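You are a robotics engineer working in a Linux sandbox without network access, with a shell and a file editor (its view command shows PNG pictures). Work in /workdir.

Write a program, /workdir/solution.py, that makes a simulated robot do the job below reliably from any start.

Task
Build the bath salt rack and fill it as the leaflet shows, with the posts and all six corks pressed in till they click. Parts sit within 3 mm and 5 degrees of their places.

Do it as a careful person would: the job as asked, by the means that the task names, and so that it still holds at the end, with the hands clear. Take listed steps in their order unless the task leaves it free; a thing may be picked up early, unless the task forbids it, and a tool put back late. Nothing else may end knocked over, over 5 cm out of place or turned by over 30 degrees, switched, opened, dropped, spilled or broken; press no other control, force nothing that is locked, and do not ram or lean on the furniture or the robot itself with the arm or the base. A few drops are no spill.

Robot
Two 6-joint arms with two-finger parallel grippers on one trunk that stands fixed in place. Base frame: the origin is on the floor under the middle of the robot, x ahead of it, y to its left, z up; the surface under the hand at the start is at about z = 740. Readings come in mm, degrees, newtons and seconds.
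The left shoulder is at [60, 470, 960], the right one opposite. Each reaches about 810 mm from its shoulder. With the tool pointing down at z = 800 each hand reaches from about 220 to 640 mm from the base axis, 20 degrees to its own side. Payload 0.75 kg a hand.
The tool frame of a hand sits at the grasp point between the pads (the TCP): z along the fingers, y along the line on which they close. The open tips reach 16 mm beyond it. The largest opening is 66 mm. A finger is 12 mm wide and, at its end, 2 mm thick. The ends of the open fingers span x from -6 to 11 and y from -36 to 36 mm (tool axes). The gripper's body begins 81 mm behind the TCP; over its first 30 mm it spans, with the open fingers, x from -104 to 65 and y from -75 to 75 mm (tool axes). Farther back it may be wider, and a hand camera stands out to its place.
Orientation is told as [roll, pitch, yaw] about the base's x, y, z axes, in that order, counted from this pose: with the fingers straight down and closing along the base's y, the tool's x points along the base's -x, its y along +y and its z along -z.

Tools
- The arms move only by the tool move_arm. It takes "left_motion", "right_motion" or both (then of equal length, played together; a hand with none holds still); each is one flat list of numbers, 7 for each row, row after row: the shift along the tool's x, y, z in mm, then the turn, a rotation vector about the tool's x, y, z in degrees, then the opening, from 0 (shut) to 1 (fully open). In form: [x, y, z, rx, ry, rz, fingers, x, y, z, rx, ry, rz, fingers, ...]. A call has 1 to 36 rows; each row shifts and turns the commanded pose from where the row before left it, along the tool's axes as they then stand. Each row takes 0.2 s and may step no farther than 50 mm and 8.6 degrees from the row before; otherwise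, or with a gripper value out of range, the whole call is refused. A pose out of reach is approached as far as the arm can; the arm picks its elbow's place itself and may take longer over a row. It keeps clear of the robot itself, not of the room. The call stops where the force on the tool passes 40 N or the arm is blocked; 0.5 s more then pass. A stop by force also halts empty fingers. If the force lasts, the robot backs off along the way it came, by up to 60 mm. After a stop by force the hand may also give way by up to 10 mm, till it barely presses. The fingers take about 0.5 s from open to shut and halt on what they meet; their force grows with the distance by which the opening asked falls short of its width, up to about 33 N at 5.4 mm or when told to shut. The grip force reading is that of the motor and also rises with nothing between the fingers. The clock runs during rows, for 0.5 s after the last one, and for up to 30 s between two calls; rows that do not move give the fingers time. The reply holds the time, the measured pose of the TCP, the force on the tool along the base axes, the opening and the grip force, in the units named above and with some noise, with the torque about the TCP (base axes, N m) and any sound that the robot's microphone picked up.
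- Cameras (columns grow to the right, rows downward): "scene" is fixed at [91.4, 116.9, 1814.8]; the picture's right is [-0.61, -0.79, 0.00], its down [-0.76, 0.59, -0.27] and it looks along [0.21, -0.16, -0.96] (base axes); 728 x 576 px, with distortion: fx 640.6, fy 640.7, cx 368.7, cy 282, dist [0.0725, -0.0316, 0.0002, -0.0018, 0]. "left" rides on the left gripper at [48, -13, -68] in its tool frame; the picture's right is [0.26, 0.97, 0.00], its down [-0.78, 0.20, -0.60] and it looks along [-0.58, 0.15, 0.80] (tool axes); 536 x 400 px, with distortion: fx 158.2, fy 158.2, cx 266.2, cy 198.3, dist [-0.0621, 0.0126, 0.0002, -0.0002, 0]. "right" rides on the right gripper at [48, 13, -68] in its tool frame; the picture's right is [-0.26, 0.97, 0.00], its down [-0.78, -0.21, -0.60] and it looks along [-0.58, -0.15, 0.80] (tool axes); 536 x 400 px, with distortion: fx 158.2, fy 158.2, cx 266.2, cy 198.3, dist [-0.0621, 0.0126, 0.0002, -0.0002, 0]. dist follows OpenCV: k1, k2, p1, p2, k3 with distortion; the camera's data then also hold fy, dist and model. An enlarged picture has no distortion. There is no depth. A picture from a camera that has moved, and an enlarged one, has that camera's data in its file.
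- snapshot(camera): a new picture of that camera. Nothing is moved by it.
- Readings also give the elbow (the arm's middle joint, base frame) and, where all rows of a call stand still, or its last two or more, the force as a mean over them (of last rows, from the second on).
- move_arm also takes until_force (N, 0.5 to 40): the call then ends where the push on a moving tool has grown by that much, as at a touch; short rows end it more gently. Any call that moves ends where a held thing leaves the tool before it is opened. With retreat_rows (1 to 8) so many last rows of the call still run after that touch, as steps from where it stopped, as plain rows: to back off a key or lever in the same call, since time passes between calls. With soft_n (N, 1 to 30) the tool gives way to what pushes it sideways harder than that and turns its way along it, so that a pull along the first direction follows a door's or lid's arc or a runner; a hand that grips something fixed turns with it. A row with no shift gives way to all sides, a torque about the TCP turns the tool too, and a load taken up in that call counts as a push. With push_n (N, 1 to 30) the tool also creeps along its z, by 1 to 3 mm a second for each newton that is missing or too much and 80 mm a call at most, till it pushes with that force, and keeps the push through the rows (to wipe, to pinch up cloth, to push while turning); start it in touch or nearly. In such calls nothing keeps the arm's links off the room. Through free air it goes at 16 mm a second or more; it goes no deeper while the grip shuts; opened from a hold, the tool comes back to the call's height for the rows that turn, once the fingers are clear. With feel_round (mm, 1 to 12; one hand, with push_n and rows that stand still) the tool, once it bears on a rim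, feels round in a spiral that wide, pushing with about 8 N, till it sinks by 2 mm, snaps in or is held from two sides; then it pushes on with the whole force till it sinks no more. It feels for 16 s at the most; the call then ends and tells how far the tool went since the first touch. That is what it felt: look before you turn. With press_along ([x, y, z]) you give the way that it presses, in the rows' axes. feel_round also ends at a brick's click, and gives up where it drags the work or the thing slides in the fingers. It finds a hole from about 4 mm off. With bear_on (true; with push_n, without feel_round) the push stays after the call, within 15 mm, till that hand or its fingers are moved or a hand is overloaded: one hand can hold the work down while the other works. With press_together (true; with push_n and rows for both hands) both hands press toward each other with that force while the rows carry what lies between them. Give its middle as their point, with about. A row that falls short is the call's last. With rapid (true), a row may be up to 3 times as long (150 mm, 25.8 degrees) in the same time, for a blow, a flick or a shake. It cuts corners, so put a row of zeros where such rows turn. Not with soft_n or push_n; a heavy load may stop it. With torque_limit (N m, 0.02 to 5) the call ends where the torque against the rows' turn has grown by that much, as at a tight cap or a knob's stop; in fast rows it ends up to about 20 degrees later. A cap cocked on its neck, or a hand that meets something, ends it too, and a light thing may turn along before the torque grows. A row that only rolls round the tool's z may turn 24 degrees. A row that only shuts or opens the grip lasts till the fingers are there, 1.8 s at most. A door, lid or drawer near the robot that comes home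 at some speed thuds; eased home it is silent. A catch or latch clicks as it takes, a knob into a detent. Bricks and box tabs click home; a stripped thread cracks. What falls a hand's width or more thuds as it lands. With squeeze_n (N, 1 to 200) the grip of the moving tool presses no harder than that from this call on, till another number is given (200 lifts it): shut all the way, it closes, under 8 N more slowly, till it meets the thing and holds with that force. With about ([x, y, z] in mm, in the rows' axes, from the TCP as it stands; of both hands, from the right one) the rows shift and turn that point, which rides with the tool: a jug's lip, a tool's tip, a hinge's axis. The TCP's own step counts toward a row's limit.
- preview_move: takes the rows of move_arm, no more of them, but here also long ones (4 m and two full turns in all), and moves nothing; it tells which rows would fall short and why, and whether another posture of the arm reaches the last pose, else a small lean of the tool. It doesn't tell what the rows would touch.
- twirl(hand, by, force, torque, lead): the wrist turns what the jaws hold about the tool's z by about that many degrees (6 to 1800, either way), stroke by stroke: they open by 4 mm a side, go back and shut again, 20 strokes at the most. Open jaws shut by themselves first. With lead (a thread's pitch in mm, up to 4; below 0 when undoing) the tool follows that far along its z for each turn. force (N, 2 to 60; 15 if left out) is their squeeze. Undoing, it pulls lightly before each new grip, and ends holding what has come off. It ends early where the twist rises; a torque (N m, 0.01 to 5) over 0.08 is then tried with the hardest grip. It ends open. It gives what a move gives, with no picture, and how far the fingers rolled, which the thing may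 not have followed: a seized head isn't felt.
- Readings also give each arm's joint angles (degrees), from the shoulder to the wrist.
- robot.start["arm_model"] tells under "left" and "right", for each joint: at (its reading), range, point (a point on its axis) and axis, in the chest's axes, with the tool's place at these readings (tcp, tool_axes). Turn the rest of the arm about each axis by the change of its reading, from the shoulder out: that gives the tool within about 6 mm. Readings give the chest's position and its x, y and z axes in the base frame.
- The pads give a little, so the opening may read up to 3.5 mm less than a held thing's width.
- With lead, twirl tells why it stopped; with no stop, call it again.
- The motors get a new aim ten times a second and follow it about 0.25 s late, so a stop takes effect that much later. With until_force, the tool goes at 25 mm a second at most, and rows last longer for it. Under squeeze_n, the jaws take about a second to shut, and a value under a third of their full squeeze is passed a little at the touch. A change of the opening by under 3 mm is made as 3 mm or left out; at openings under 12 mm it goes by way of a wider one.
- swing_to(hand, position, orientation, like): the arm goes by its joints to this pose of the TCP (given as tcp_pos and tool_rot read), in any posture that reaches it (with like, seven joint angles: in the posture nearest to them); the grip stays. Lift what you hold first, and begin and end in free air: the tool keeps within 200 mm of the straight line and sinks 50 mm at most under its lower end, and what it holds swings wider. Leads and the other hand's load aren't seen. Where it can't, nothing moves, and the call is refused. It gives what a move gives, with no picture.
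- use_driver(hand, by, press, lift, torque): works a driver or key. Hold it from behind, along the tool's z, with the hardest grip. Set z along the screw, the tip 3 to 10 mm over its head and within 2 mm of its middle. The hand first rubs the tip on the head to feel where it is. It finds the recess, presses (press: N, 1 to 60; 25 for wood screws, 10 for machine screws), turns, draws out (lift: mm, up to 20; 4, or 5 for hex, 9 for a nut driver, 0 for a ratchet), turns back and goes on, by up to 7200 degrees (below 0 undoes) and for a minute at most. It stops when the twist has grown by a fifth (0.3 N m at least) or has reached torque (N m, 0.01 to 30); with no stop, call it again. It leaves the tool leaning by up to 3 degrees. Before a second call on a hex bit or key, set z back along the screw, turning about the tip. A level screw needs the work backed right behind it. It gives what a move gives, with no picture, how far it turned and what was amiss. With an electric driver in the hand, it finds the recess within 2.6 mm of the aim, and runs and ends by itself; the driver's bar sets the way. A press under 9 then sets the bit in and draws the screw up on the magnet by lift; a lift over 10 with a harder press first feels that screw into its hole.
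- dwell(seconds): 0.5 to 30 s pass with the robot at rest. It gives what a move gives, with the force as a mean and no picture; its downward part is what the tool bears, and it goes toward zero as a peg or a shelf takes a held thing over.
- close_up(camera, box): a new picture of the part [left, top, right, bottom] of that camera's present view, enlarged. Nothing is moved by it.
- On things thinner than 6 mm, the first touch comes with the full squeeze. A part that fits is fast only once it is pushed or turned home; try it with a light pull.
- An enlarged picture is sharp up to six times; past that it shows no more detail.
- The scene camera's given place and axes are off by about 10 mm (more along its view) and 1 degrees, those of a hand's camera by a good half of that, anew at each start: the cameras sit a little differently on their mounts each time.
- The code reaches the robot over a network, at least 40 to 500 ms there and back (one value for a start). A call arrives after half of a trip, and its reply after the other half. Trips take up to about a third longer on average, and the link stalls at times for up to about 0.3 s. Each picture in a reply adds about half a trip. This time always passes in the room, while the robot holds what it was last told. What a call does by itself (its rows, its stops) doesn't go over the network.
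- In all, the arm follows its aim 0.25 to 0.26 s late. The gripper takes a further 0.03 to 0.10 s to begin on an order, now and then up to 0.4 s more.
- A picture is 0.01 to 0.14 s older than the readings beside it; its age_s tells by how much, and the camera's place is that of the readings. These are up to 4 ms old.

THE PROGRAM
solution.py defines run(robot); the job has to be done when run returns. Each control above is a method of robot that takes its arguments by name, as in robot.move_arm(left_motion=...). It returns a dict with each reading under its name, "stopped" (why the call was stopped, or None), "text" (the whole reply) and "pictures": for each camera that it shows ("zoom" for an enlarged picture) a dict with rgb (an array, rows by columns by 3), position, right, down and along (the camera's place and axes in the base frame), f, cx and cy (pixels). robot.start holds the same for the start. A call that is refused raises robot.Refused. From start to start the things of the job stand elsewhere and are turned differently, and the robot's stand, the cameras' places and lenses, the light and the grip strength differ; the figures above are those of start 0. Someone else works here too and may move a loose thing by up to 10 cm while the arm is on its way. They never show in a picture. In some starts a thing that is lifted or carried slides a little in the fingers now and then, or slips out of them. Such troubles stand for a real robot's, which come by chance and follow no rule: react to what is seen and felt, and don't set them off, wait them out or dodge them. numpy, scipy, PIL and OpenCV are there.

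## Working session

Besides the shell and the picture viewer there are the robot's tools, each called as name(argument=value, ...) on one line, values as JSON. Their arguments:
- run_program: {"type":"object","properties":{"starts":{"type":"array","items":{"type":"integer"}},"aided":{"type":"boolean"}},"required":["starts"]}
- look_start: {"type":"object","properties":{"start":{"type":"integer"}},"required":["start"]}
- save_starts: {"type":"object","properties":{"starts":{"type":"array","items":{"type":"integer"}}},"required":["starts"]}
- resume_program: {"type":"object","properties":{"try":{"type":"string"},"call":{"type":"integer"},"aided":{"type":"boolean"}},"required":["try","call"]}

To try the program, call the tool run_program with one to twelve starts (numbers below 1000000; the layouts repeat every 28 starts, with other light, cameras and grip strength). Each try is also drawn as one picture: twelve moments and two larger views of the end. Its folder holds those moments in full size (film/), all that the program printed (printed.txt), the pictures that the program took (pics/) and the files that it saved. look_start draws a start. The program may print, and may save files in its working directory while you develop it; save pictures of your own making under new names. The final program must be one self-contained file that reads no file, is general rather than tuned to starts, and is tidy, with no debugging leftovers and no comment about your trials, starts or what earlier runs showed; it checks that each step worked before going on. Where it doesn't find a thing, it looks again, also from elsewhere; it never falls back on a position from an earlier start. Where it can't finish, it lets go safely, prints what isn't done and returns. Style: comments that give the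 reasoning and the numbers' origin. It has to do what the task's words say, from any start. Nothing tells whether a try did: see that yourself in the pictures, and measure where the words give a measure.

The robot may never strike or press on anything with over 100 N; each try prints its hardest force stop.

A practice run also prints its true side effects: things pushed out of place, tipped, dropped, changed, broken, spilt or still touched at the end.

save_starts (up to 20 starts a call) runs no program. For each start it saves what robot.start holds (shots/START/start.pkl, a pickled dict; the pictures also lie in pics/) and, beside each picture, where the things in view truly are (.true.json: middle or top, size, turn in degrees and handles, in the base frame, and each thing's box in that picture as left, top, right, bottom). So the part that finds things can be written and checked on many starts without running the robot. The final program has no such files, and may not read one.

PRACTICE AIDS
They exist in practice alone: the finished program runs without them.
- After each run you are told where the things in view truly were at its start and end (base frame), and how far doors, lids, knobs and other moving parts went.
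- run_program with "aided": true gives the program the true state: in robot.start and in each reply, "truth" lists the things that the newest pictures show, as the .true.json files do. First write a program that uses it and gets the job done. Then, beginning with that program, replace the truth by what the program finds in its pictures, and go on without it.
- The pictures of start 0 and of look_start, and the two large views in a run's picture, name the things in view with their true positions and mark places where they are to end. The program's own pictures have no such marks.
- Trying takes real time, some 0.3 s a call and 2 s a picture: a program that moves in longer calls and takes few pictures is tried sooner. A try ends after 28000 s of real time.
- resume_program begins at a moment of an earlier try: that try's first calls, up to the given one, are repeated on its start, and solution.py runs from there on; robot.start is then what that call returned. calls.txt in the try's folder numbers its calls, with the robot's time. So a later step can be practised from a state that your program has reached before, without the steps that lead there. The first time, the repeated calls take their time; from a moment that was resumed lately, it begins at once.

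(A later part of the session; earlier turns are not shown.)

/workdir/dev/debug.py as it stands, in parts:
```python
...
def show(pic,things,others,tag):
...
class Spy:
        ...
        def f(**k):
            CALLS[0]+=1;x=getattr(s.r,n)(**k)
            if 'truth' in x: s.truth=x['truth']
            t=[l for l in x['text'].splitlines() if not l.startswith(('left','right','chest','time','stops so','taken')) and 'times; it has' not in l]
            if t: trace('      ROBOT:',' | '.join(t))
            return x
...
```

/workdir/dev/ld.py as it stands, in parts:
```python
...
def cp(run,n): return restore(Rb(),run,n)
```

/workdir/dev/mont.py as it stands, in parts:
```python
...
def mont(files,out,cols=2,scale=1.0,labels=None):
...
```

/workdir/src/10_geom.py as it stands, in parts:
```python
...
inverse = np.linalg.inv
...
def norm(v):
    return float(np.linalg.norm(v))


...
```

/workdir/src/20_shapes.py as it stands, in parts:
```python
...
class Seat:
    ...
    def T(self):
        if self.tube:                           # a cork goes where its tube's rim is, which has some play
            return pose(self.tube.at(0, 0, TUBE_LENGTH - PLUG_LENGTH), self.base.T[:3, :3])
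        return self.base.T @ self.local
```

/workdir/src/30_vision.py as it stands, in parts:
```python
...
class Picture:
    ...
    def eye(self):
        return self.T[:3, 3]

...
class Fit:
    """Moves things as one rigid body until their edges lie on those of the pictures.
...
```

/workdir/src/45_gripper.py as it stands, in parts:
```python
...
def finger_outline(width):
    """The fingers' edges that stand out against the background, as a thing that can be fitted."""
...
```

```bash
cd /workdir && ls runs/025_start82/pics | head -20; cat dev/ld.py; cat dev/debug.py; cat dev/mont.py; ls dev
```

```text
000_left.json
000_left.png
000_right.json
000_right.png
000_scene.json
000_scene.png
004_left.json
004_left.png
005_zoom.json
005_zoom.png
006_right.json
006_right.png
007_zoom.json
007_zoom.png
011_left.json
011_left.png
013_zoom.json
013_zoom.png
017_right.json
017_right.png
import pickle,time,sys,glob,os
exec(open('/workdir/solution.py').read().replace("LOG=open('log.txt','w')","LOG=sys.stdout"))
class Rb: pass
def cp(run,n): return restore(Rb(),run,n)
import os,pickle
np.set_printoptions(suppress=True,linewidth=220,precision=1)
LOG=open('log.txt','w'); NSHOW=[0]; CALLS=[0]
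def trace(*a): print(f'[{CALLS[0]}]',*[round(x,2) if isinstance(x,float) else x for x in a],file=LOG,flush=True)
def show(pic,things,others,tag):
    s=1.5;im=cv2.resize(pic.rgb[...,::-1].astype(np.uint8),None,fx=s,fy=s,interpolation=cv2.INTER_CUBIC)
    e=Edges(pic,things,others) if things else None
    if e and e.count:
        o,st=e.nearest(1.5)
        for p,a,b in zip(e.pixels,o,st):
            cv2.circle(im,tuple(int(v) for v in ((p+.5)*s-.5)*4),4,(0,255,0) if b>.25 and abs(a)<1 else (255,80,0),-1,cv2.LINE_AA,2)
    os.makedirs('v',exist_ok=True);NSHOW[0]+=1
    cv2.imwrite(f'v/{CALLS[0]:04d}_{NSHOW[0]%100:02d}_{tag.replace(" ","")}.jpg',im,[cv2.IMWRITE_JPEG_QUALITY,85])
class Spy:
    def __init__(s,r): s.r=r;s.start=r.start;s.Refused=r.Refused;s.truth=r.start.get('truth')
    def __getattr__(s,n):
        def f(**k):
            CALLS[0]+=1;x=getattr(s.r,n)(**k)
            if 'truth' in x: s.truth=x['truth']
            t=[l for l in x['text'].splitlines() if not l.startswith(('left','right','chest','time','stops so','taken')) and 'times; it has' not in l]
            if t: trace('      ROBOT:',' | '.join(t))
            return x
        return f
import sys,types
def _reg():
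    m=sys.modules.setdefault(Hand.__module__,types.ModuleType(Hand.__module__))
    for k,v in list(globals().items()):
        if isinstance(v,type) and not hasattr(m,k): setattr(m,k,v)
class _P(pickle.Pickler):
    def persistent_id(s,o):
        if isinstance(o,Spy): return 'robot'
        if isinstance(o,type) and globals().get(o.__name__) is o: return o.__name__
def checkpoint(W,tag=''):
    os.makedirs('cp',exist_ok=True);trace('CHECKPOINT',tag)
    with open(f'cp/{CALLS[0]}.pkl','wb') as f: _P(f).dump(W)
def _pic_get(p): return dict(jpg=cv2.imencode('.jpg',p.rgb.astype(np.uint8),[cv2.IMWRITE_JPEG_QUALITY,97,cv2.IMWRITE_JPEG_SAMPLING_FACTOR,cv2.IMWRITE_JPEG_SAMPLING_FACTOR_444])[1],blind=cv2.imencode('.png',(p.blind*255).astype(np.uint8))[1],T=p.T,focal=p.focal,centre=p.centre,dist=p.dist)
def _pic_set(p,d):
    if 'jpg' not in d: p.__dict__.update(d);p.whole=p.dist.any();return
    T=d['T'];p.__init__(dict(rgb=cv2.imdecode(d['jpg'],1),f=d['focal'][0],fy=d['focal'][1],cx=d['centre'][0],cy=d['centre'][1],dist=d['dist'],right=T[:3,0],down=T[:3,1],along=T[:3,2],position=T[:3,3]))
    p.blind=cv2.imdecode(d['blind'],0).astype(np.float32)/255
Picture.__getstate__=_pic_get;Picture.__setstate__=_pic_set
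Clues.__getstate__=lambda c:dict(picture=c.picture,wood=c.wood)
def record(tag,*objs):
    os.makedirs('rec',exist_ok=True)
    with open(f'rec/{CALLS[0]:04d}_{tag}.pkl','wb') as f: _P(f).dump(objs)
def unrecord(f):
    class U(pickle.Unpickler):
        def persistent_load(s,i): return None if i=='robot' else globals()[i]
    return U(open(f,'rb')).load()
def restore(robot,run,n):
    class U(pickle.Unpickler):
        def persistent_load(s,i): return robot if i=='robot' else globals()[i]
    CALLS[0]=n
    return U(open(f'/workdir/runs/{run}/cp/{n}.pkl','rb')).load()
import sys,cv2,numpy as np
def mont(files,out,cols=2,scale=1.0,labels=None):
    ims=[cv2.imread(f) if isinstance(f,str) else f for f in files]
    h=max(i.shape[0] for i in ims); w=max(i.shape[1] for i in ims)
    rows=(len(ims)+cols-1)//cols
    M=np.zeros((rows*h,cols*w,3),np.uint8)
    for k,i in enumerate(ims):
        i=i.copy()
        if labels: cv2.putText(i,str(labels[k]),(5,20),0,0.7,(0,255,255),2)
        M[k//cols*h:k//cols*h+i.shape[0],k%cols*w:k%cols*w+i.shape[1]]=i
    if scale!=1: M=cv2.resize(M,None,fx=scale,fy=scale,interpolation=cv2.INTER_AREA if scale<1 else cv2.INTER_CUBIC)
    cv2.imwrite(out,M)
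if __name__=='__main__':
    mont(sys.argv[4:],sys.argv[1],int(sys.argv[2]),float(sys.argv[3]),[f.split('/')[-1][:-4] for f in sys.argv[4:]])
70_old.py
aid.py
c1.py
cal1.py
cal2.py
debug.py
ent.py
fit0.py
fr1.py
ld.py
left_m.png
lib0.py
lib1.py
m0.png
m1.png
mont.py
pre.py
rect.py
right_m.png
sv.py
t1.py
t10.py
t11.py
t12.py
t13.py
t2.py
t3.py
t4.py
t5.py
t6.py
t7.py
t8.py
t9.py
```

```bash
cd /workdir && cat > dev/t14.py <<'EOF'
exec(open('/workdir/dev/ld.py').read())
import json
def load(f):
    d=json.load(open(f[:-4]+'.json')); d['rgb']=cv2.imread(f)[...,::-1]; return d
job=cp('025_start82',165)
def pics(run,side):
    fs=sorted(glob.glob(f'runs/{run}/pics/*.png'))
    fs=[f for f in fs if not os.path.basename(f).startswith('000')]
    i=[k for k,f in enumerate(fs) if f.endswith(side+'.png')][0]
    P=[Picture(load(f)) for f in fs[i:i+2]]
    h=getattr(job.world,side)
    for p in P: p.T=h.given_mount.copy()
    return P,h
if __name__=='__main__':
    P,h=pics(sys.argv[1],sys.argv[2])
    res=[]
    for s in (4.5,4.5,7,7,7,7,10,10,10,10):
        t=time.time()
        o=finger_outline(66)
        fit=Fit(P,[o],[],h.given_mount[:3,3],np.diag([s,s,s,.35,.35,.35]))
        print(s,round(fit.match,2),int(fit.count),fit.spread@fit.state,round(time.time()-t,2))
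        res.append((fit.match,o))
    ims=[]
    for m,o in (res[0],max(res,key=lambda r:r[0])):
        for p in P:
            show(p,[o],[],'t');ims.append(sorted(glob.glob('v/*'),key=os.path.getmtime)[-1])
    os.system('python3 dev/mont.py /tmp/m.png 2 1 '+' '.join(ims)+'; rm -r v')
EOF
python3 dev/t14.py 025_start82 left
```

```text
4.5 0.8 160 [-4.6  5.5 -1.7 -0.  -0.1  0.8] 0.04
4.5 0.8 160 [-4.6  5.5 -1.7 -0.  -0.1  0.8] 0.04
7 0.93 171 [-11.9   5.4  17.3  -0.1   0.1   0.1] 0.04
7 0.94 171 [-11.9   5.4  17.3  -0.1   0.1   0.1] 0.04
7 0.93 171 [-11.9   5.4  17.3  -0.1   0.1   0.1] 0.05
7 0.94 171 [-11.9   5.4  17.3  -0.1   0.1   0. ] 0.04
10 0.93 171 [-11.9   5.4  17.3  -0.1   0.1   0. ] 0.04
10 0.93 171 [-11.9   5.4  17.3  -0.1   0.1   0. ] 0.04
10 0.93 171 [-11.9   5.4  17.3  -0.1   0.1   0. ] 0.04
10 0.93 171 [-11.9   5.4  17.3  -0.1   0.1   0. ] 0.04
```

View /tmp/m.png

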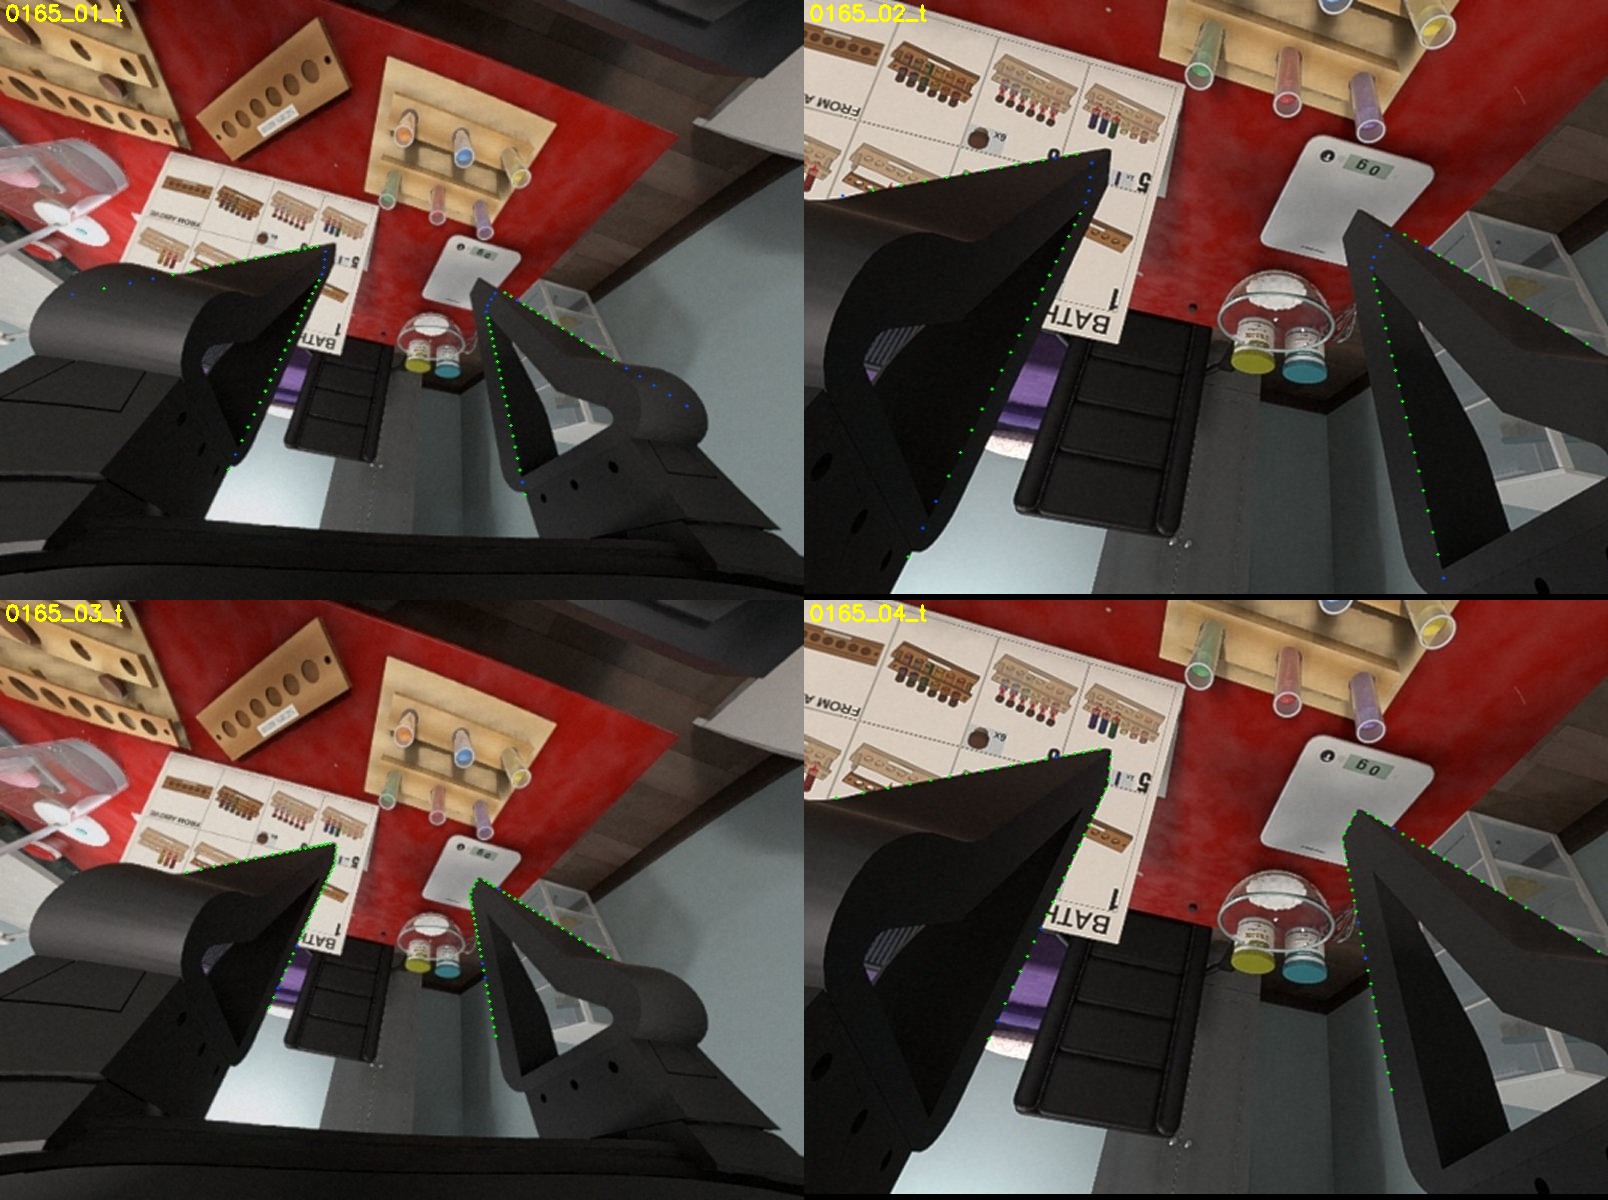

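```bash
cd /workdir && cat > dev/t15.py <<'EOF'
exec(open('/workdir/dev/t14.py').read().split("if __name__")[0])
for run in sorted(os.listdir('runs')):
    if run[:3] not in ('023','024','025'): continue
    for side in ('left','right'):
        try: P,h=pics(run,side)
        except Exception as e: print(run,e);continue
        R=h.given_mount[:3,:3]
        S=np.zeros((6,6));S[:3,:3]=R*[5,5,10];S[3:,3:]=.35*np.eye(3)
        fits=[Fit(P,[finger_outline(66)],[],h.given_mount[:3,3],S) for _ in range(12)]
        b=max(fits,key=lambda f:f.match)
        same=sum(norm((f.spread@(f.state-b.state))[:3])<1 for f in fits)
        others=[f.match for f in fits if norm((f.spread@(f.state-b.state))[:3])>=1]
        print(run,side,round(b.match,2),same,round(max(others,default=0),2),R.T@(b.spread@b.state)[:3],(b.spread@b.state)[3:])
EOF
python3 dev/t15.py
```

```text
023_start29 left 0.92 12 0 [-4.7 -0.1 13.4] [0.4 0.  0.3]
023_start29 right 0.89 12 0 [  1.6  -0.2 -10.3] [0.1 0.4 0.4]
023_start30 left 0.79 1 0.77 [-0.6 -4.4 14.4] [ 0.  0. -1.]
023_start30 right 0.93 12 0 [-3.5  0.1  3.8] [ 0.2  0.4 -0.3]
023_start31 left 0.92 12 0 [-0.2 -2.5 16.5] [ 0.4  0.2 -0.1]
023_start31 right 0.94 12 0 [ -4.4  -0.3 -11.7] [-0.1  0.5 -0.3]
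023_start32 left 0.92 12 0 [ 2.3 -1.1  6.1] [ 0.3  0.  -0.5]
023_start32 right 0.88 12 0 [ 7.6  1.8 -2.1] [-0.2 -0.3 -0.2]
023_start36 left 0.98 12 0 [ 4.9  0.3 10.1] [-0.2  0.2  0.8]
023_start36 right 0.92 12 0 [  3.9   2.  -16.3] [-0.3  0.3 -0.4]
023_start38 left 0.91 12 0 [-1.  -3.4  2.8] [0.4 0.4 0.2]
023_start38 right 0.95 12 0 [-3. -6.  6.] [-0.3  0.2 -0. ]
023_start41 left 0.86 12 0 [ 0.9 -7.8  3.9] [ 0.6  0.3 -0.2]
023_start41 right 0.88 12 0 [-2.   0.6 -7.6] [ 0.2  0.4 -0.4]
023_start42 left 0.91 12 0 [ 0.6 -5.4 15.3] [0.2 0.1 0.1]
023_start42 right 0.92 12 0 [-0.9  1.8 -7. ] [ 0.3  0.4 -0.6]
023_start46 left 0.98 12 0 [-1.9  3.8 -2.2] [-0.1  0.4 -0.1]
023_start46 right 0.92 12 0 [1.3 2.2 6.6] [ 0.  -0.2 -0.5]
023_start47 left 0.93 12 0 [ 7.3 -2.9  9.7] [-0.2 -0.2 -0.1]
023_start47 right 0.91 12 0 [ 1.6 -8.1 -0.9] [-0.7  0.3  0.9]
023_start50 left 0.96 12 0 [ 3.1  1.2 11.1] [ 0.2  0.1 -0.1]
023_start50 right 0.98 12 0 [ 2.8 -4.5 -0.4] [-0.   0.2 -0.3]
023_start55 left 0.92 12 0 [0.5 1.5 7.6] [-0.1 -0.3  0.1]
023_start55 right 0.9 12 0 [-2.5  0.1  5.1] [ 0.  -0.3 -0.1]
024_start0 left 0.89 12 0 [ 0.8  2.1 15. ] [ 0.1 -0.3  0.2]
024_start0 right 0.87 12 0 [ 0.5 -3.9  4.8] [ 0.2 -0.  -0.6]
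024_start13 left 0.94 12 0 [-3.4 -3.6 13.8] [ 0.  -0.   0.1]
024_start13 right 0.86 10 0.74 [ 1.1 -3.3 12.5] [ 0.1 -0.  -0.1]
024_start22 left 0.99 12 0 [2.2 1.4 2.3] [-0.1  0.1 -0.1]
024_start22 right 0.97 12 0 [  0.2  -5.3 -15.3] [-0.5  0.4  0.4]
024_start3 left 0.94 12 0 [2.6 0.7 7.1] [ 0.1 -0.1 -0. ]
024_start3 right 0.84 12 0 [-1.2 -1.1 -3.1] [-0.   0.4  0.4]
024_start5 left 0.97 11 0.67 [-7.5 -0.7 14.4] [0.1 0.5 0.1]
024_start5 right 0.94 12 0 [-0.7 -5.7 -2.6] [ 0.1  0.2 -0.1]
024_start8 left 0.98 12 0 [ 2.8 -2.8  8.7] [0.2 0.1 0.3]
024_start8 right 0.95 12 0 [ 2.5 -0.9  6.9] [-0.2  0.4  0.2]
025_start58 left 0.87 12 0 [-0.1  1.4  5.2] [0.2 0.4 0.1]
025_start58 right 0.91 12 0 [-1.  -3.6 12.4] [-0.3  0.1 -0.1]
025_start59 left 0.85 12 0 [-9.7  1.1 10.1] [0.4 0.4 0.2]
025_start59 right 0.9 12 0 [4.5 0.3 2.1] [-0.2  0.2 -0.4]
025_start61 left 0.96 12 0 [3.2 4.4 7.2] [-0.1  0.2  0.1]
025_start61 right 0.94 12 0 [-1.  -2.8 12.6] [ 0.2  0.1 -0.5]
025_start64 left 0.96 12 0 [ 1.3 -5.7 21. ] [-0.4  0.4  0.4]
025_start64 right 0.89 12 0 [-4.9  0.6  5.5] [-0.2  0.3  0.1]
025_start65 left 0.96 9 0.57 [-1.8  0.9 21.7] [ 0.4  0.2 -0.2]
025_start65 right 0.89 12 0 [ -2.3  -2.6 -10.7] [-0.1  0.1  0.3]
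025_start66 left 0.91 12 0 [-0.  -2.  15.5] [ 0.   0.  -0.1]
025_start66 right 0.97 12 0 [ -9.2   0.6 -11.2] [-0.1  0.4  0.2]
025_start69 left 0.95 12 0 [ 4.7  0.5 -0.2] [0.  0.1 0.3]
025_start69 right 0.88 12 0 [ 1.7 -3.5 -2.8] [-0.2 -0.3 -0.7]
025_start70 left 0.92 12 0 [ 1.5 -6.3  8.1] [-0.   0.1 -0.2]
025_start70 right 0.91 12 0 [ 3.2  3.3 -1.8] [ 0.2 -0.2 -0.5]
025_start71 left 0.94 12 0 [-0.5  3.1 -4. ] [-0.   0.2  0.1]
025_start71 right 0.9 12 0 [1.7 0.5 7.4] [-0.4 -0.3  0.2]
025_start82 left 0.93 12 0 [ 2.2  0.1 21.6] [-0.1  0.1  0. ]
025_start82 right 0.94 12 0 [ 6.   0.1 -4.6] [ 0.   0.2 -0.3]
```

```bash
cd /workdir && cat > dev/t15.py <<'EOF'
exec(open('/workdir/dev/t14.py').read().split("if __name__")[0])
A={'left':[],'right':[]}
for run in sorted(os.listdir('runs')):
    if run[:3] not in ('024','025'): continue
    job=cp(run,int(sorted(os.listdir(f'runs/{run}/cp'))[0][:-4]))
    for side in ('left','right'):
        P,h=pics(run,side)
        R=h.given_mount[:3,:3]
        S=np.zeros((6,6));S[:3,:3]=R*[5,5,10];S[3:,3:]=.35*np.eye(3)
        fits=[Fit(P,[finger_outline(66)],[],h.given_mount[:3,3],S) for _ in range(12)]
        b=max(fits,key=lambda f:f.match)
        same=sum(norm((f.spread@(f.state-b.state))[:3])<1 for f in fits)
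        others=[f.match for f in fits if norm((f.spread@(f.state-b.state))[:3])>=1]
        M=inverse(b.move)@h.given_mount
        print(run,side,round(b.match,2),same,round(max(others,default=0),2),R.T@(b.spread@b.state)[:3],(b.spread@b.state)[3:],h.given_mount[:3,3],M[:3,3],M[:3,3]-h.mount[:3,3])
        A[side].append(np.r_[h.given_mount[:3,3],M[:3,3],R.T@(b.spread@b.state)[:3]])
for s in A: print(s,np.mean(A[s],0),np.std(A[s],0))
EOF
python3 dev/t15.py
```

```text
024_start0 left 0.9 12 0 [1.8 2.2 7.5] [ 0.1 -0.4  0.3] [ 47.3 -12.3 -67.2] [ 52.9 -15.7 -71.9] [ 0. -0. -0.]
024_start0 right 0.88 11 0.83 [-0.9 -3.4  4.8] [ 0.2 -0.  -0.6] [ 47.6  12.  -67.3] [ 47.5  12.9 -73.2] [-0. -0. -0.]
024_start13 left 0.93 12 0 [-2.9 -3.1  6.3] [ 0.1 -0.   0.1] [ 46.9 -12.7 -67.3] [ 48.9 -10.3 -74.2] [-0.1  0.   0.1]
024_start13 right 0.86 8 0.7 [ 0.  -3.5 12.3] [ 0.2 -0.  -0.1] [ 48.3  12.5 -67.1] [ 52.7  13.6 -79.1] [ 2.3  3.7 -7.7]
024_start22 left 0.99 12 0 [ 3.1  1.8 -5.2] [-0.  -0.  -0.1] [ 47.1 -12.5 -67.3] [ 44.8 -15.  -62.1] [ 0.1 -0.1 -0.1]
024_start22 right 0.97 12 0 [ -1.   -5.  -15.4] [-0.5  0.3  0.4] [ 47.9  12.2 -67.3] [ 34.8   9.8 -58.1] [ 0.   0.  -0.1]
024_start3 left 0.94 12 0 [ 3.8  0.6 -0.7] [ 0.2 -0.1 -0.1] [ 47.7 -12.3 -67.3] [ 46.8 -16.  -66.3] [ 0.1 -0.1 -0.1]
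024_start3 right 0.84 12 0 [-2.5 -0.3 -2.5] [-0.   0.4  0.4] [ 47.   11.9 -67. ] [ 44.7  14.  -65.2] [ 0.   0.1 -0.1]
024_start5 left 0.97 12 0 [-6.4 -1.1  6.3] [0.2 0.4 0.1] [ 48.1 -12.6 -67.3] [ 52.7  -7.2 -73. ] [ 0.1 -0.  -0.2]
024_start5 right 0.94 12 0 [-1.  -4.9 -2.4] [ 0.1  0.2 -0.2] [ 47.   12.9 -67.4] [ 41.6  12.5 -68.4] [ 0.1  0.  -0.1]
024_start8 left 0.98 12 0 [ 4.2 -2.7  0.5] [0.3 0.  0.3] [ 47.8 -12.2 -67.7] [ 45.  -15.7 -69.7] [ 0.1 -0.  -0.2]
024_start8 right 0.95 12 0 [ 1.9 -0.   7. ] [-0.2  0.4  0.2] [ 47.1  12.6 -67.5] [ 51.7  11.8 -73.1] [ 0.1 -0.  -0.2]
025_start58 left 0.86 12 0 [ 0.8  1.3 -3. ] [0.3 0.3 0.1] [ 48.  -12.6 -67.5] [ 47.  -13.2 -64.3] [ 0. -0.  0.]
025_start58 right 0.92 12 0 [-1.6 -3.  12.7] [-0.2  0.2 -0.2] [ 47.2  12.8 -67.3] [ 51.8  15.7 -79.2] [ 0.  0. -0.]
025_start59 left 0.84 12 0 [-9.3  1.5  1.9] [0.5 0.4 0.2] [ 47.5 -13.1 -67.8] [ 52.1  -4.7 -68.5] [ 0.1  0.  -0.1]
025_start59 right 0.9 12 0 [4.4 0.3 2. ] [-0.2  0.2 -0.4] [ 47.7  13.3 -67.2] [ 50.3   9.4 -68.6] [ 0.1 -0.  -0.2]
025_start61 left 0.95 12 0 [ 4.6  4.6 -0.5] [-0.   0.1  0.2] [ 47.6 -12.  -67.3] [ 49.7 -17.3 -64.1] [ 0.1 -0.  -0.1]
025_start61 right 0.94 12 0 [-2.2 -2.2 12.4] [ 0.3  0.  -0.4] [ 47.7  12.1 -67.5] [ 52.5  15.7 -78.8] [ 0.1  0.  -0.2]
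025_start64 left 0.96 12 0 [ 2.3 -5.9 12.6] [-0.4  0.3  0.4] [ 48.1 -12.6 -67.6] [ 50.3 -15.4 -81.2] [ 0.1  0.  -0.2]
025_start64 right 0.89 12 0 [-5.5  1.2  5.7] [-0.2  0.4  0.1] [ 47.3  12.6 -67.3] [ 50.1  19.  -71.1] [ 0.1  0.1 -0.1]
025_start65 left 0.96 9 0.57 [-1.4  1.6 20.2] [ 0.4  0.1 -0.1] [ 43.3 -11.9 -62.6] [ 56.6 -14.  -77.8] [-0.   0.1 -0. ]
025_start65 right 0.89 12 0 [ -3.3  -2.7 -10.9] [-0.1  0.1  0.4] [ 48.1  12.4 -67.2] [ 38.9  13.4 -60.1] [-0.  0.  0.]
025_start66 left 0.91 12 0 [ 0.6 -2.3  7.7] [ 0.2 -0.1 -0.2] [ 47.8 -12.9 -67.1] [ 50.4 -14.2 -74.6] [ 0.  0. -0.]
025_start66 right 0.97 12 0 [ -9.3   1.  -10.8] [-0.   0.4  0.1] [ 47.2  13.1 -67. ] [ 39.3  20.7 -57.7] [-0.  0.  0.]
025_start69 left 0.95 12 0 [ 5.9  0.9 -8. ] [0.  0.  0.1] [ 47.4 -12.4 -67.4] [ 41.9 -17.  -60.5] [-0.1  0.   0.2]
025_start69 right 0.88 12 0 [ 0.6 -3.1 -2.8] [-0.1 -0.4 -0.8] [ 47.7  12.1 -67.2] [ 43.9  10.4 -66.8] [-0.1  0.   0.1]
025_start70 left 0.92 12 0 [ 2.5 -6.   0.6] [ 0.1 -0.  -0.2] [ 47.2 -12.4 -67.3] [ 42.3 -13.7 -71.3] [-0.  0. -0.]
025_start70 right 0.91 12 0 [ 1.6  3.6 -1.8] [ 0.3 -0.2 -0.6] [ 47.8  11.9 -67.3] [ 50.   10.9 -63.7] [-0.  0.  0.]
025_start71 left 0.94 12 0 [  0.5   3.5 -11.3] [ 0.1  0.2 -0.1] [ 47.1 -12.3 -67.1] [ 43.1 -11.8 -56. ] [0. 0. 0.]
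025_start71 right 0.9 12 0 [0.7 0.9 7.5] [-0.3 -0.3  0. ] [ 47.5  12.3 -67.2] [ 52.8  13.  -72.8] [ 0. -0. -0.]
025_start82 left 0.93 12 0 [ 2.2  0.1 21.6] [-0.1  0.1  0. ] [ 42.9 -12.3 -61. ] [ 54.9 -17.7 -78.3] [  7.5   0.1 -19. ]
025_start82 right 0.94 12 0 [ 6.   0.1 -4.6] [ 0.   0.2 -0.3] [ 47.7  13.4 -67.1] [ 46.7   6.8 -63.3] [ 0. -0.  0.]
left [ 47.  -12.4 -66.7  48.7 -13.7 -69.6   0.8  -0.2   3.5] [1.5 0.3 1.9 4.4 3.5 6.8 3.9 3.  8.9]
right [ 47.6  12.5 -67.2  46.8  13.1 -68.7  -0.8  -1.3   0.8] [0.4 0.5 0.1 5.5 3.4 6.9 3.5 2.4 8.4]
```

```bash
cd /workdir && cat > dev/settle.py <<'EOF'
import re,sys,glob,numpy as np
np.set_printoptions(suppress=True,precision=1,linewidth=200)
rows=[]
for f in sorted(glob.glob(f'runs/{sys.argv[1]}_*/log.txt')):
    i=0;side='?';q=None;load=None
    for l in open(f):
        m=re.search(r' travel (left|right) \[([^\]]*)\].*\[([^\]]*)\] (\S+)',l)
        if m: side=m[1];q=np.array(m[3].split(),float);load=m[4]!='None'
        m=re.search(r'settle \[([^\]]*)\]',l)
        if m:
            v=np.array(m[1].split(),float)[:3]
            rows.append((f,side,load,q,i,v,'gave' in l));i+=1
        else: i=0
for side in ('left','right'):
  for load in (False,True):
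    for lo,hi in ((-50,15),(15,30),(30,42),(42,90)):
        s=''
        for name,sel in (('glide',lambda i:i==0),('tremble',lambda i:i>0)):
            V=np.array([r[5] for r in rows if r[1]==side and r[2]==load and lo<=r[3][1]<hi and sel(r[4])])
            if len(V): s+=f' {name} n={len(V):3d} mean {V.mean(0)} sd {V.std(0)} max {np.abs(V).max(0)} |'
        print(side,load,lo,hi,s)
print('gave up',sum(r[6] for r in rows))
EOF
python3 dev/settle.py 025
```

```text
left False -50 15  glide n= 35 mean [-0.7  1.6 -1. ] sd [2.8 1.5 4.7] max [15.8  5.5 27.4] | tremble n= 42 mean [-0.  1. -0.] sd [0.8 0.9 0.9] max [1.9 3.3 2.5] |
left False 15 30  glide n= 17 mean [ 0.4  0.6 -0.1] sd [1. 1. 1.] max [2.2 2.5 2.1] | tremble n= 37 mean [0.1 0.4 0.4] sd [1.  1.3 1.3] max [2.5 4.2 3. ] |
left False 30 42  glide n=  5 mean [ 0.5  1.  -0.2] sd [0.8 0.6 1.4] max [1.4 1.6 2.1] | tremble n=  5 mean [-0.   0.8 -0.2] sd [0.3 0.3 0.4] max [0.4 1.3 0.8] |
left False 42 90  glide n=  5 mean [ 0.6  0.8 -1.1] sd [0.4 0.9 1.5] max [1.1 1.9 2.7] | tremble n=  7 mean [-0.2  0.9  0.3] sd [0.6 0.6 1.4] max [1.3 1.7 3.4] |
left True -50 15  glide n=  2 mean [-0.   0.5  0.3] sd [0.6 0.3 0.1] max [0.7 0.8 0.4] |
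left True 15 30  glide n= 29 mean [ 0.1 -0.4 -0.9] sd [1.  1.2 1.7] max [2.5 3.2 3.8] | tremble n= 20 mean [-0.1 -0.1  0.6] sd [1.1 1.1 1.5] max [2.2 1.8 3.6] |
left True 30 42  glide n= 33 mean [-0.1 -0.3 -0.6] sd [0.9 1.  1.7] max [2.  3.1 3.8] | tremble n= 36 mean [-0.1 -0.1  0.2] sd [1.  1.3 2.5] max [2.7 3.3 8.7] |
left True 42 90  glide n= 99 mean [-0.4 -0.5 -1.1] sd [1.1 1.1 2.3] max [4.9 3.2 7.7] | tremble n=107 mean [-0.4 -0.1 -0.6] sd [1.  1.4 3.4] max [ 3.   4.  12.3] |
right False -50 15  glide n= 52 mean [-0.6 -1.2 -0.3] sd [1.6 1.1 1.2] max [4.4 4.  3.5] | tremble n= 62 mean [-0.2 -0.7  0.1] sd [1.  0.9 0.8] max [3.2 2.5 1.8] |
right False 15 30  glide n= 50 mean [-0.3 -1.  -0.4] sd [1.2 1.3 1.1] max [3.4 4.5 3.3] | tremble n= 76 mean [-0.3 -0.5 -0.2] sd [1.1 1.  0.8] max [3.9 3.  1.9] |
right False 30 42  glide n= 10 mean [-1.  -0.6 -1.5] sd [1.9 1.5 1. ] max [4.6 2.9 4. ] | tremble n= 17 mean [-0.7  0.1 -0.3] sd [1.  1.4 0.9] max [2.5 2.8 2. ] |
right False 42 90  glide n= 20 mean [-0.9  0.3 -1.2] sd [1.3 1.2 1.7] max [4.9 2.4 7.2] | tremble n= 30 mean [-0.8 -0.2 -0.7] sd [1.1 1.1 2.1] max [4.2 2.6 7.2] |
right True -50 15  glide n= 21 mean [-1.1  0.9 -0.2] sd [1.2 1.3 1.1] max [3.5 3.8 2.6] | tremble n= 15 mean [-0.6  0.7  0.4] sd [0.7 1.1 0.7] max [1.9 2.4 1.6] |
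right True 15 30  glide n= 69 mean [-0.7  0.1 -0.2] sd [1.3 1.7 1.2] max [3.5 4.2 4.1] | tremble n= 38 mean [-0.5  0.3  0.8] sd [1.1 1.5 1. ] max [3.8 3.3 2.8] |
right True 30 42  glide n= 30 mean [-0.4  0.6  0.4] sd [1.  1.5 1.4] max [3.5 4.6 4.2] | tremble n= 16 mean [-0.3  0.7  0.8] sd [0.6 1.2 1.3] max [1.3 3.  2.7] |
right True 42 90  glide n= 55 mean [-1.1  0.8  0.4] sd [1.4 1.6 2.3] max [5.2 4.2 6.8] | tremble n= 48 mean [-0.6  0.5  0.6] sd [1.1 1.8 2.2] max [3.5 4.5 7. ] |
gave up 15
```

```bash
cd /workdir && for s in 59 61 64 66 69 70; do for n in $(grep "rests on" runs/025_start$s/log.txt | sed 's/\[\([0-9]*\)\].*/\1/'); do echo "-- $s $n"; ./L 025_start$s $((n-5)) $n 120 | grep -E "settle|at \[|TROUBLE" | tail -5; done; done
```

```text
-- 59 169
[164]   at [ 1.6  1.4 83.8] [ 0.1  0.2 57.3] grip [ 0.3  0.2 88.5]
[165]     settle [-1.2 -0.9  2.5] [-0.3  0.2  0. ] [-0.   0.1 -0.2 -0.4  0.4  0.1]
[166]     settle [ 0.2  0.  -2.6] [-0.1  0.  -0.1] [ 0.   0.1  0.1 -0.4  0.2  0.3]
[167]     settle [-0.8  0.9 -5.4] [0.3 0.2 0.3] [-0.   0.1  0.5 -0.4 -0.2  0.2]
[169] TROUBLE the left hand rests on something
-- 59 471
[467]   at [ 4.6  7.4 36.6] [ 0.3 -6.6 56.9] grip [-2.8 -0.6 22.7]
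[468]     settle [-2.9 -3.5 -6.1] [-3.   1.5 -0.1] [-0.3 -0.5 -0.1  0.9  0.4 -1.8]
[469]     settle [-0.5 -2.9 -4.2] [-2.4  1.1 -0.4] [-0.2 -0.3 -0.3  0.4  0.5 -1.3]
[470]     settle [-1.5 -2.6 -5.2] [-1.9  1.3 -0.6] [-0.2 -0.2 -0.3  0.   0.5 -0.8]
[471] TROUBLE the right hand rests on something
-- 61 259
[254]     settle [-1.8 -0.  -2.9] [ 0.2 -0.1 -0.4] [ 0.1 -0.3  0.5 -0.8 -0.   0.3]
[255]     settle [-0.3  0.1 -2.9] [-0.1  0.   0. ] [ 0.1 -0.3  0.7 -0.8 -0.3  0.3]
[256]     settle [-0.4  0.7 -2.5] [ 0.3  0.  -0. ] [ 0.1 -0.2  0.7 -0.7 -0.3  0.3]
[257]     settle [-1.3  2.3 -5.5] [0.5 0.2 0. ] [ 0.  -0.1  1.  -0.7 -0.4  0.2]
[259] TROUBLE the left hand rests on something
-- 61 301
[297]     settle [-1.9 -0.1 -0.6] [-0.   0.3 -0.3] [ 0.2 -0.2  0.4 -0.8 -0.   0.5]
[298]     settle [-1.2 -0.6  1.7] [0.1 0.2 0. ] [ 0.1 -0.1  0.1 -0.8  0.3  0.3]
[299]     settle [-1.9  2.  -4.9] [ 0.2  0.1 -0.3] [ 0.1 -0.2  0.6 -0.9 -0.1  0.6]
[301] TROUBLE the left hand rests on something
-- 64 266
[261]     settle [-1.   0.3  0.5] [ 0.1  0.2 -0.2] [-0.  -0.2  0.4 -0.  -0.1 -0.1]
[262]   at [ 0.4 -0.1 81.3] [-0.2  0.1 57.3] grip [-0.1 -0.3 89.9]
[263]     settle [ 0.7 -1.4 -0.8] [-0.1  0.  -0.2] [-0.  -0.   0.2 -0.1 -0.  -0. ]
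[264]     settle [-1.4 -0.1 -4.7] [ 0.2  0.2 -0.1] [-0.   0.2  0.2 -0.2 -0.1  0. ]
[266] TROUBLE the left hand rests on something
-- 66 86
[84]     settle [-4.9  2.4 -7.2] [0.  0.5 0.3] [-0.  -0.2  0.3 -0.4 -0.3  0.2]
[85]     settle [-4.2 -0.7 -7.2] [-0.3  0.9 -0. ] [ 0.   0.1  0.5 -0.2 -0.3  0.2]
[86] TROUBLE the right hand rests on something
-- 66 94
[89]     settle [-3.1  1.4 -2. ] [0.  0.2 0.1] [-0.  -0.3  0.4 -0.4 -0.2  0.3]
[90]     settle [-0.5  1.   0.4] [0.1 0.3 0.1] [-0.  -0.2  0.2 -0.2 -0.   0.2]
[92]     settle [-1.4 -1.7 -3.3] [-0.3  0.2  0.2] [-0.  -0.2  0.5 -0.3 -0.1  0.2]
[93]     settle [-2.2 -1.4 -4.9] [-0.2  0.4 -0.3] [-0.  -0.1  0.7 -0.2 -0.2  0.4]
[94] TROUBLE the right hand rests on something
-- 66 286
[283]   at [ 9.9 -0.1 94.3] [-1.5  0.3 57.3] grip [-0.2 -0.8 91.9]
[284]     settle [-4.9  1.4 -7.7] [ 0.5  0.4 -0.1] [-0.  -0.7  1.2 -0.1 -0.9  0.2]
[285]     settle [-1.3  1.5 -4.9] [0.5 0.4 0.1] [ 0.  -0.5  1.1 -0.1 -0.7  0.1]
[286] TROUBLE the left hand rests on something
-- 66 297
[293]   at [ 0.6 -0.  80. ] [ 0.2 -0.1 57.3] grip [-0.3 -0.3 92. ]
[293]     settle [-0.6  0.  -3.3] [-0.1 -0.2 -0.1] [-0.  -0.9  1.5  0.1 -0.9 -0.2]
[294]     settle [-1.7  0.5 -3.5] [ 0.3  0.3 -0.1] [-0.1 -0.9  1.6  0.  -0.9 -0.2]
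[295]     settle [ -1.8   2.1 -12.3] [ 1.   0.3 -0. ] [-0.1 -0.4  1.6  0.1 -0.9 -0.3]
[297] TROUBLE the left hand rests on something
-- 66 333
[329]   at [ 6.9 -0.2 97.9] [-0.9  0.6 57.3] grip [-0.1 -0.3 91. ]
[330]     settle [-1.8  1.4 -3.6] [0.3 0.4 0.2] [-0.  -0.3  1.   0.2 -0.6 -0.3]
[331]     settle [-1.  -2.9  7.4] [-0.6 -0.1 -0.4] [-0.  -0.4  0.6 -0.1 -0.3 -0.1]
[332]     settle [-2.4  1.4 -8.9] [ 0.6  0.5 -0.1] [-0.1 -0.2  0.8 -0.2 -0.4 -0. ]
[333] TROUBLE the left hand rests on something
-- 66 352
[347]     settle [-0.5 -0.  -3.1] [ 0.2  0.1 -0. ] [-0.2 -0.2  0.9  0.1 -0.5 -0.5]
[348]     settle [ 0.   0.8 -2.8] [ 0.3  0.1 -0.1] [-0.2 -0.1  0.9  0.1 -0.5 -0.4]
[349]     settle [ 0.9 -1.8  4.1] [-0.2 -0.  -0.1] [-0.2 -0.1  0.5 -0.1 -0.2 -0.2]
[350]     settle [ 0.3 -0.  -4.7] [ 0.1 -0.   0. ] [-0.2  0.2  0.5 -0.  -0.4 -0.3]
[352] TROUBLE the left hand rests on something
-- 69 88
[84]   at [ 1.6 -1.  29.5] [-0.4  0.5 57.3] grip [ 0.1 -0.3 45. ]
[85]     settle [-0.8  2.5  2.6] [ 0.6  0.2 -0.3] [-0.  -0.4  0.5 -0.  -0.2  0.1]
[86]     settle [-2.   3.7  7. ] [0.9 0.1 0.1] [ 0.1 -0.8  0.4  0.1 -0.2  0.1]
[87]     settle [-0.3 -3.7 -6. ] [-0.8  0.3 -0.3] [ 0.  -0.5  0.5  0.2 -0.1  0.2]
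[88] TROUBLE the right hand rests on something
-- 69 279
[274]     settle [ 0.7 -0.7  2.4] [-0.1 -0.  -0.1] [ 0.1  0.9 -1.  -0.6  0.5  0.1]
[275]     settle [ 1.2 -3.5  1.6] [-0.3 -0.1  0.2] [ 0.   1.2 -1.5 -0.6  0.7 -0.1]
[276]     settle [ 0.8 -2.2  1.5] [-0.3 -0.  -0.1] [ 0.1  1.3 -1.8 -0.6  0.7 -0. ]
[277]     settle [ 0.4  3.1 -5.1] [0.5 0.2 0. ] [ 0.1  1.3 -1.4 -0.6  0.6  0.1]
[279] TROUBLE the left hand rests on something
-- 70 196
[193]   at [ 7.1 -4.4 87.1] [-4.8  4.2 56.9] grip [ 0.2 -0.2 96.2]
[194]     settle [-0.4 -2.2  6.3] [-0.7 -0.2 -0. ] [ 0.2  0.4 -0.3 -0.5  0.3  0.3]
[195]     settle [ 0.   0.4 -9. ] [ 0.5  0.4 -0. ] [ 0.2  0.9 -0.6 -0.6  0.3  0.3]
[196] TROUBLE the left hand rests on something
```

```bash
cd /workdir && python3 dev/ent.py 025 | tail -40; cat dev/ent.py | head -30
```

```text
025_start66 cork 20.0 (m0.59 sw0.0) (m0.64 sw0.2) IN@0 -2.42 0.4 |
025_start69 post 20.0 (m0.59 sw4.4) (m0.6 sw2.3) (m0.7 sw0.2)
025_start69 post 20.0 (m0.68 sw0.3) (m0.72 sw0.4) IN@2 -0.09 -0.05 |
025_start69 post 20.0 (m0.74 sw0.7) (m0.71 sw0.1) IN@0 1.44 -0.15 |
025_start69 rail 20.0 (m0.85 sw0.1) IN@0 -0.88 -0.16 |
025_start69 yellow tube 20.0 (m0.79 sw0.5) (m0.88 sw0.1) IN@0 -2.07 -0.96 | IN@0 -0.89 -0.63 |
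025_start69 orange tube 20.0 (m0.76 sw0.4) (m0.77 sw0.1) IN@0 0.26 0.61 | IN@0 -0.61 0.51 |
025_start69 red tube 20.0 (m0.72 sw0.7) (m0.8 sw0.2) IN@0 -0.23 0.6 | IN@0 -0.06 0.3 |
025_start69 purple tube 30.0 (m0.77 sw1.1) (m0.71 sw0.1) IN@1 -0.44 0.76 | IN@0 0.08 0.72 |
025_start69 blue tube 20.0 (m0.76 sw0.4) (m0.8 sw0.2)
025_start69 blue tube 20.0 (m0.76 sw0.1) (m0.78 sw0.1) IN@0 -0.9 -0.3 | IN@0 -0.34 -0.39 |
025_start69 green tube 20.0 (m0.74 sw0.6) (m0.85 sw0.2) IN@0 0.44 0.58 | IN@0 0.11 0.54 |
025_start69 cork 20.0 (m0.66 sw0.2) (m0.78 sw0.1) IN@0 -2.39 0.87 |
025_start69 cork 0.0 (m0.57 sw0.6) (m0.6 sw0.0) IN@0 -1.31 -0.05 |
025_start69 cork 20.0 (m0.59 sw0.2) (m0.67 sw0.1) (m0.75 sw0.4) FAIL z-0.29 |
025_start69 cork 20.0 (m0.63 sw0.2) (m0.66 sw0.1) IN@4 -1.4 -0.67 |
025_start69 cork 5.0 (m0.57 sw0.4) (m0.55 sw0.1) IN@0 -2.58 -0.59 |
025_start69 cork 70.0 (m0.58 sw0.5) (m0.58 sw0.3) (m0.68 sw3.3) (m0.7 sw2.5) (m0.41 sw0.2) (m0.42 sw0.2) IN@2 -1.17 -0.11 |
025_start69 cork 55.0 (m0.61 sw0.1) (m0.54 sw0.6) (m0.59 sw0.1) FAIL z-1.91 |
025_start70 post 20.0 (m0.64 sw3.1) (m0.73 sw0.8) (m0.78 sw0.6) (m0.81 sw0.2) IN@0 -0.41 0.41 |
025_start70 post 20.0 (m0.75 sw0.2) (m0.81 sw0.8) IN@1 -1.4 0.23 |
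025_start70 rail 20.0 (m0.85 sw0.2) IN@1 0.04 -0.81 |
025_start70 red tube 30.0 (m0.75 sw0.5) (m0.67 sw0.1) IN@0 -2.01 0.15 | IN@0 -3.04 0.03 |
025_start70 orange tube 20.0 (m0.69 sw6.6)
025_start70 orange tube 25.0 (m0.8 sw5.9) (m0.9 sw0.1) IN@0 -1.47 0.48 | (m0.7 sw0.4) (m0.72 sw0.0) IN@0 -1.62 -0.39 | IN@0 -1.7 -0.05 |
025_start70 yellow tube 20.0 (m0.79 sw0.7) (m0.85 sw0.1) IN@0 -0.46 0.75 | IN@0 -0.5 -0.41 |
025_start70 green tube 20.0 (m0.79 sw1.1) (m0.82 sw0.1) IN@0 -1.04 0.69 | IN@0 0.06 0.48 |
025_start70 blue tube 20.0 (m0.79 sw1.6) (m0.78 sw0.2) IN@0 -0.52 0.61 | IN@0 -0.22 -1.01 |
025_start70 purple tube 20.0 (m0.74 sw1.1) (m0.83 sw0.1) IN@0 -0.63 0.53 | IN@0 -1.03 -1.32 |
025_start70 cork 10.0 (m0.57 sw0.0) (m0.65 sw0.1) IN@0 -2.34 0.1 |
025_start70 cork 0.0 (m0.66 sw0.5) (m0.63 sw0.1) IN@0 -1.38 0.08 |
025_start70 cork 0.0 (m0.61 sw0.1) (m0.64 sw0.1) IN@0 -2.03 -0.7 |
025_start70 cork 0.0 (m0.62 sw0.3) (m0.62 sw0.0) IN@0 -1.33 -0.58 |
025_start70 cork 20.0 (m0.78 sw0.4) (m0.77 sw0.1) (m0.73 sw0.0) FAIL z0.23 |
025_start70 cork 20.0 (m0.65 sw0.2) (m0.69 sw0.0) (m0.65 sw0.1) FAIL z-0.4 |
025_start70 cork 75.0 (m0.78 sw0.5) (m0.66 sw0.4) (m0.77 sw0.4) (m0.88 sw0.2) IN@0 -2.35 1.06 |
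025_start71 cork 30.0 (m0.74 sw1.1) (m0.69 sw0.5)
025_start82 post 25.0 (m0.86 sw1.7) (m0.91 sw0.3) (m0.75 sw0.9) (m0.78 sw0.5) IN@0 -0.71 0.81 |
025_start82 post 20.0 (m0.72 sw0.2) (m0.7 sw0.6) (m0.71 sw0.8) IN@9 -1.02 -0.23 |
025_start82 rail 20.0 (m0.84 sw0.3) IN@0 -2.13 -0.4 |
import sys,re,glob
for f in sorted(sum([glob.glob(f'runs/{a}*/log.txt') for a in sys.argv[1:]],[])):
    L=open(f).read().splitlines();name=None;out=[];cur=None;first=True
    for l in L:
        m=re.match(r'\[\d+\] plan (.*?) (left|right) ([\d.inf]+) ?([\d.]+)?',l)
        if m: name=m[1];lean=m[4]
        m=re.match(r'\[\d+\]   refine (.*?) ([\d.]+) \d+ \[(.*?)\]',l)
        if m: ref=m
        if '   at [' in l:
            v=[float(x) for x in ref[3].split()];out.append(f'(m{ref[2]} sw{(v[3]**2+v[4]**2)**.5:.1f})')
        m=re.match(r'\[(\d+)\]   enter (\d) (\S+) (\S+) (\S+)',l)
        if m:
            if float(m[5])<-2.5: out.append(f'IN@{m[2]} {m[3]} {m[4]} |')
            elif m[2]=='9': out.append(f'FAIL z{m[5]} |')
        if 'DONE' in l or 'TROUBLE' in l:
            if out: print(f[5:16],name,lean,*out)
            out=[]
```

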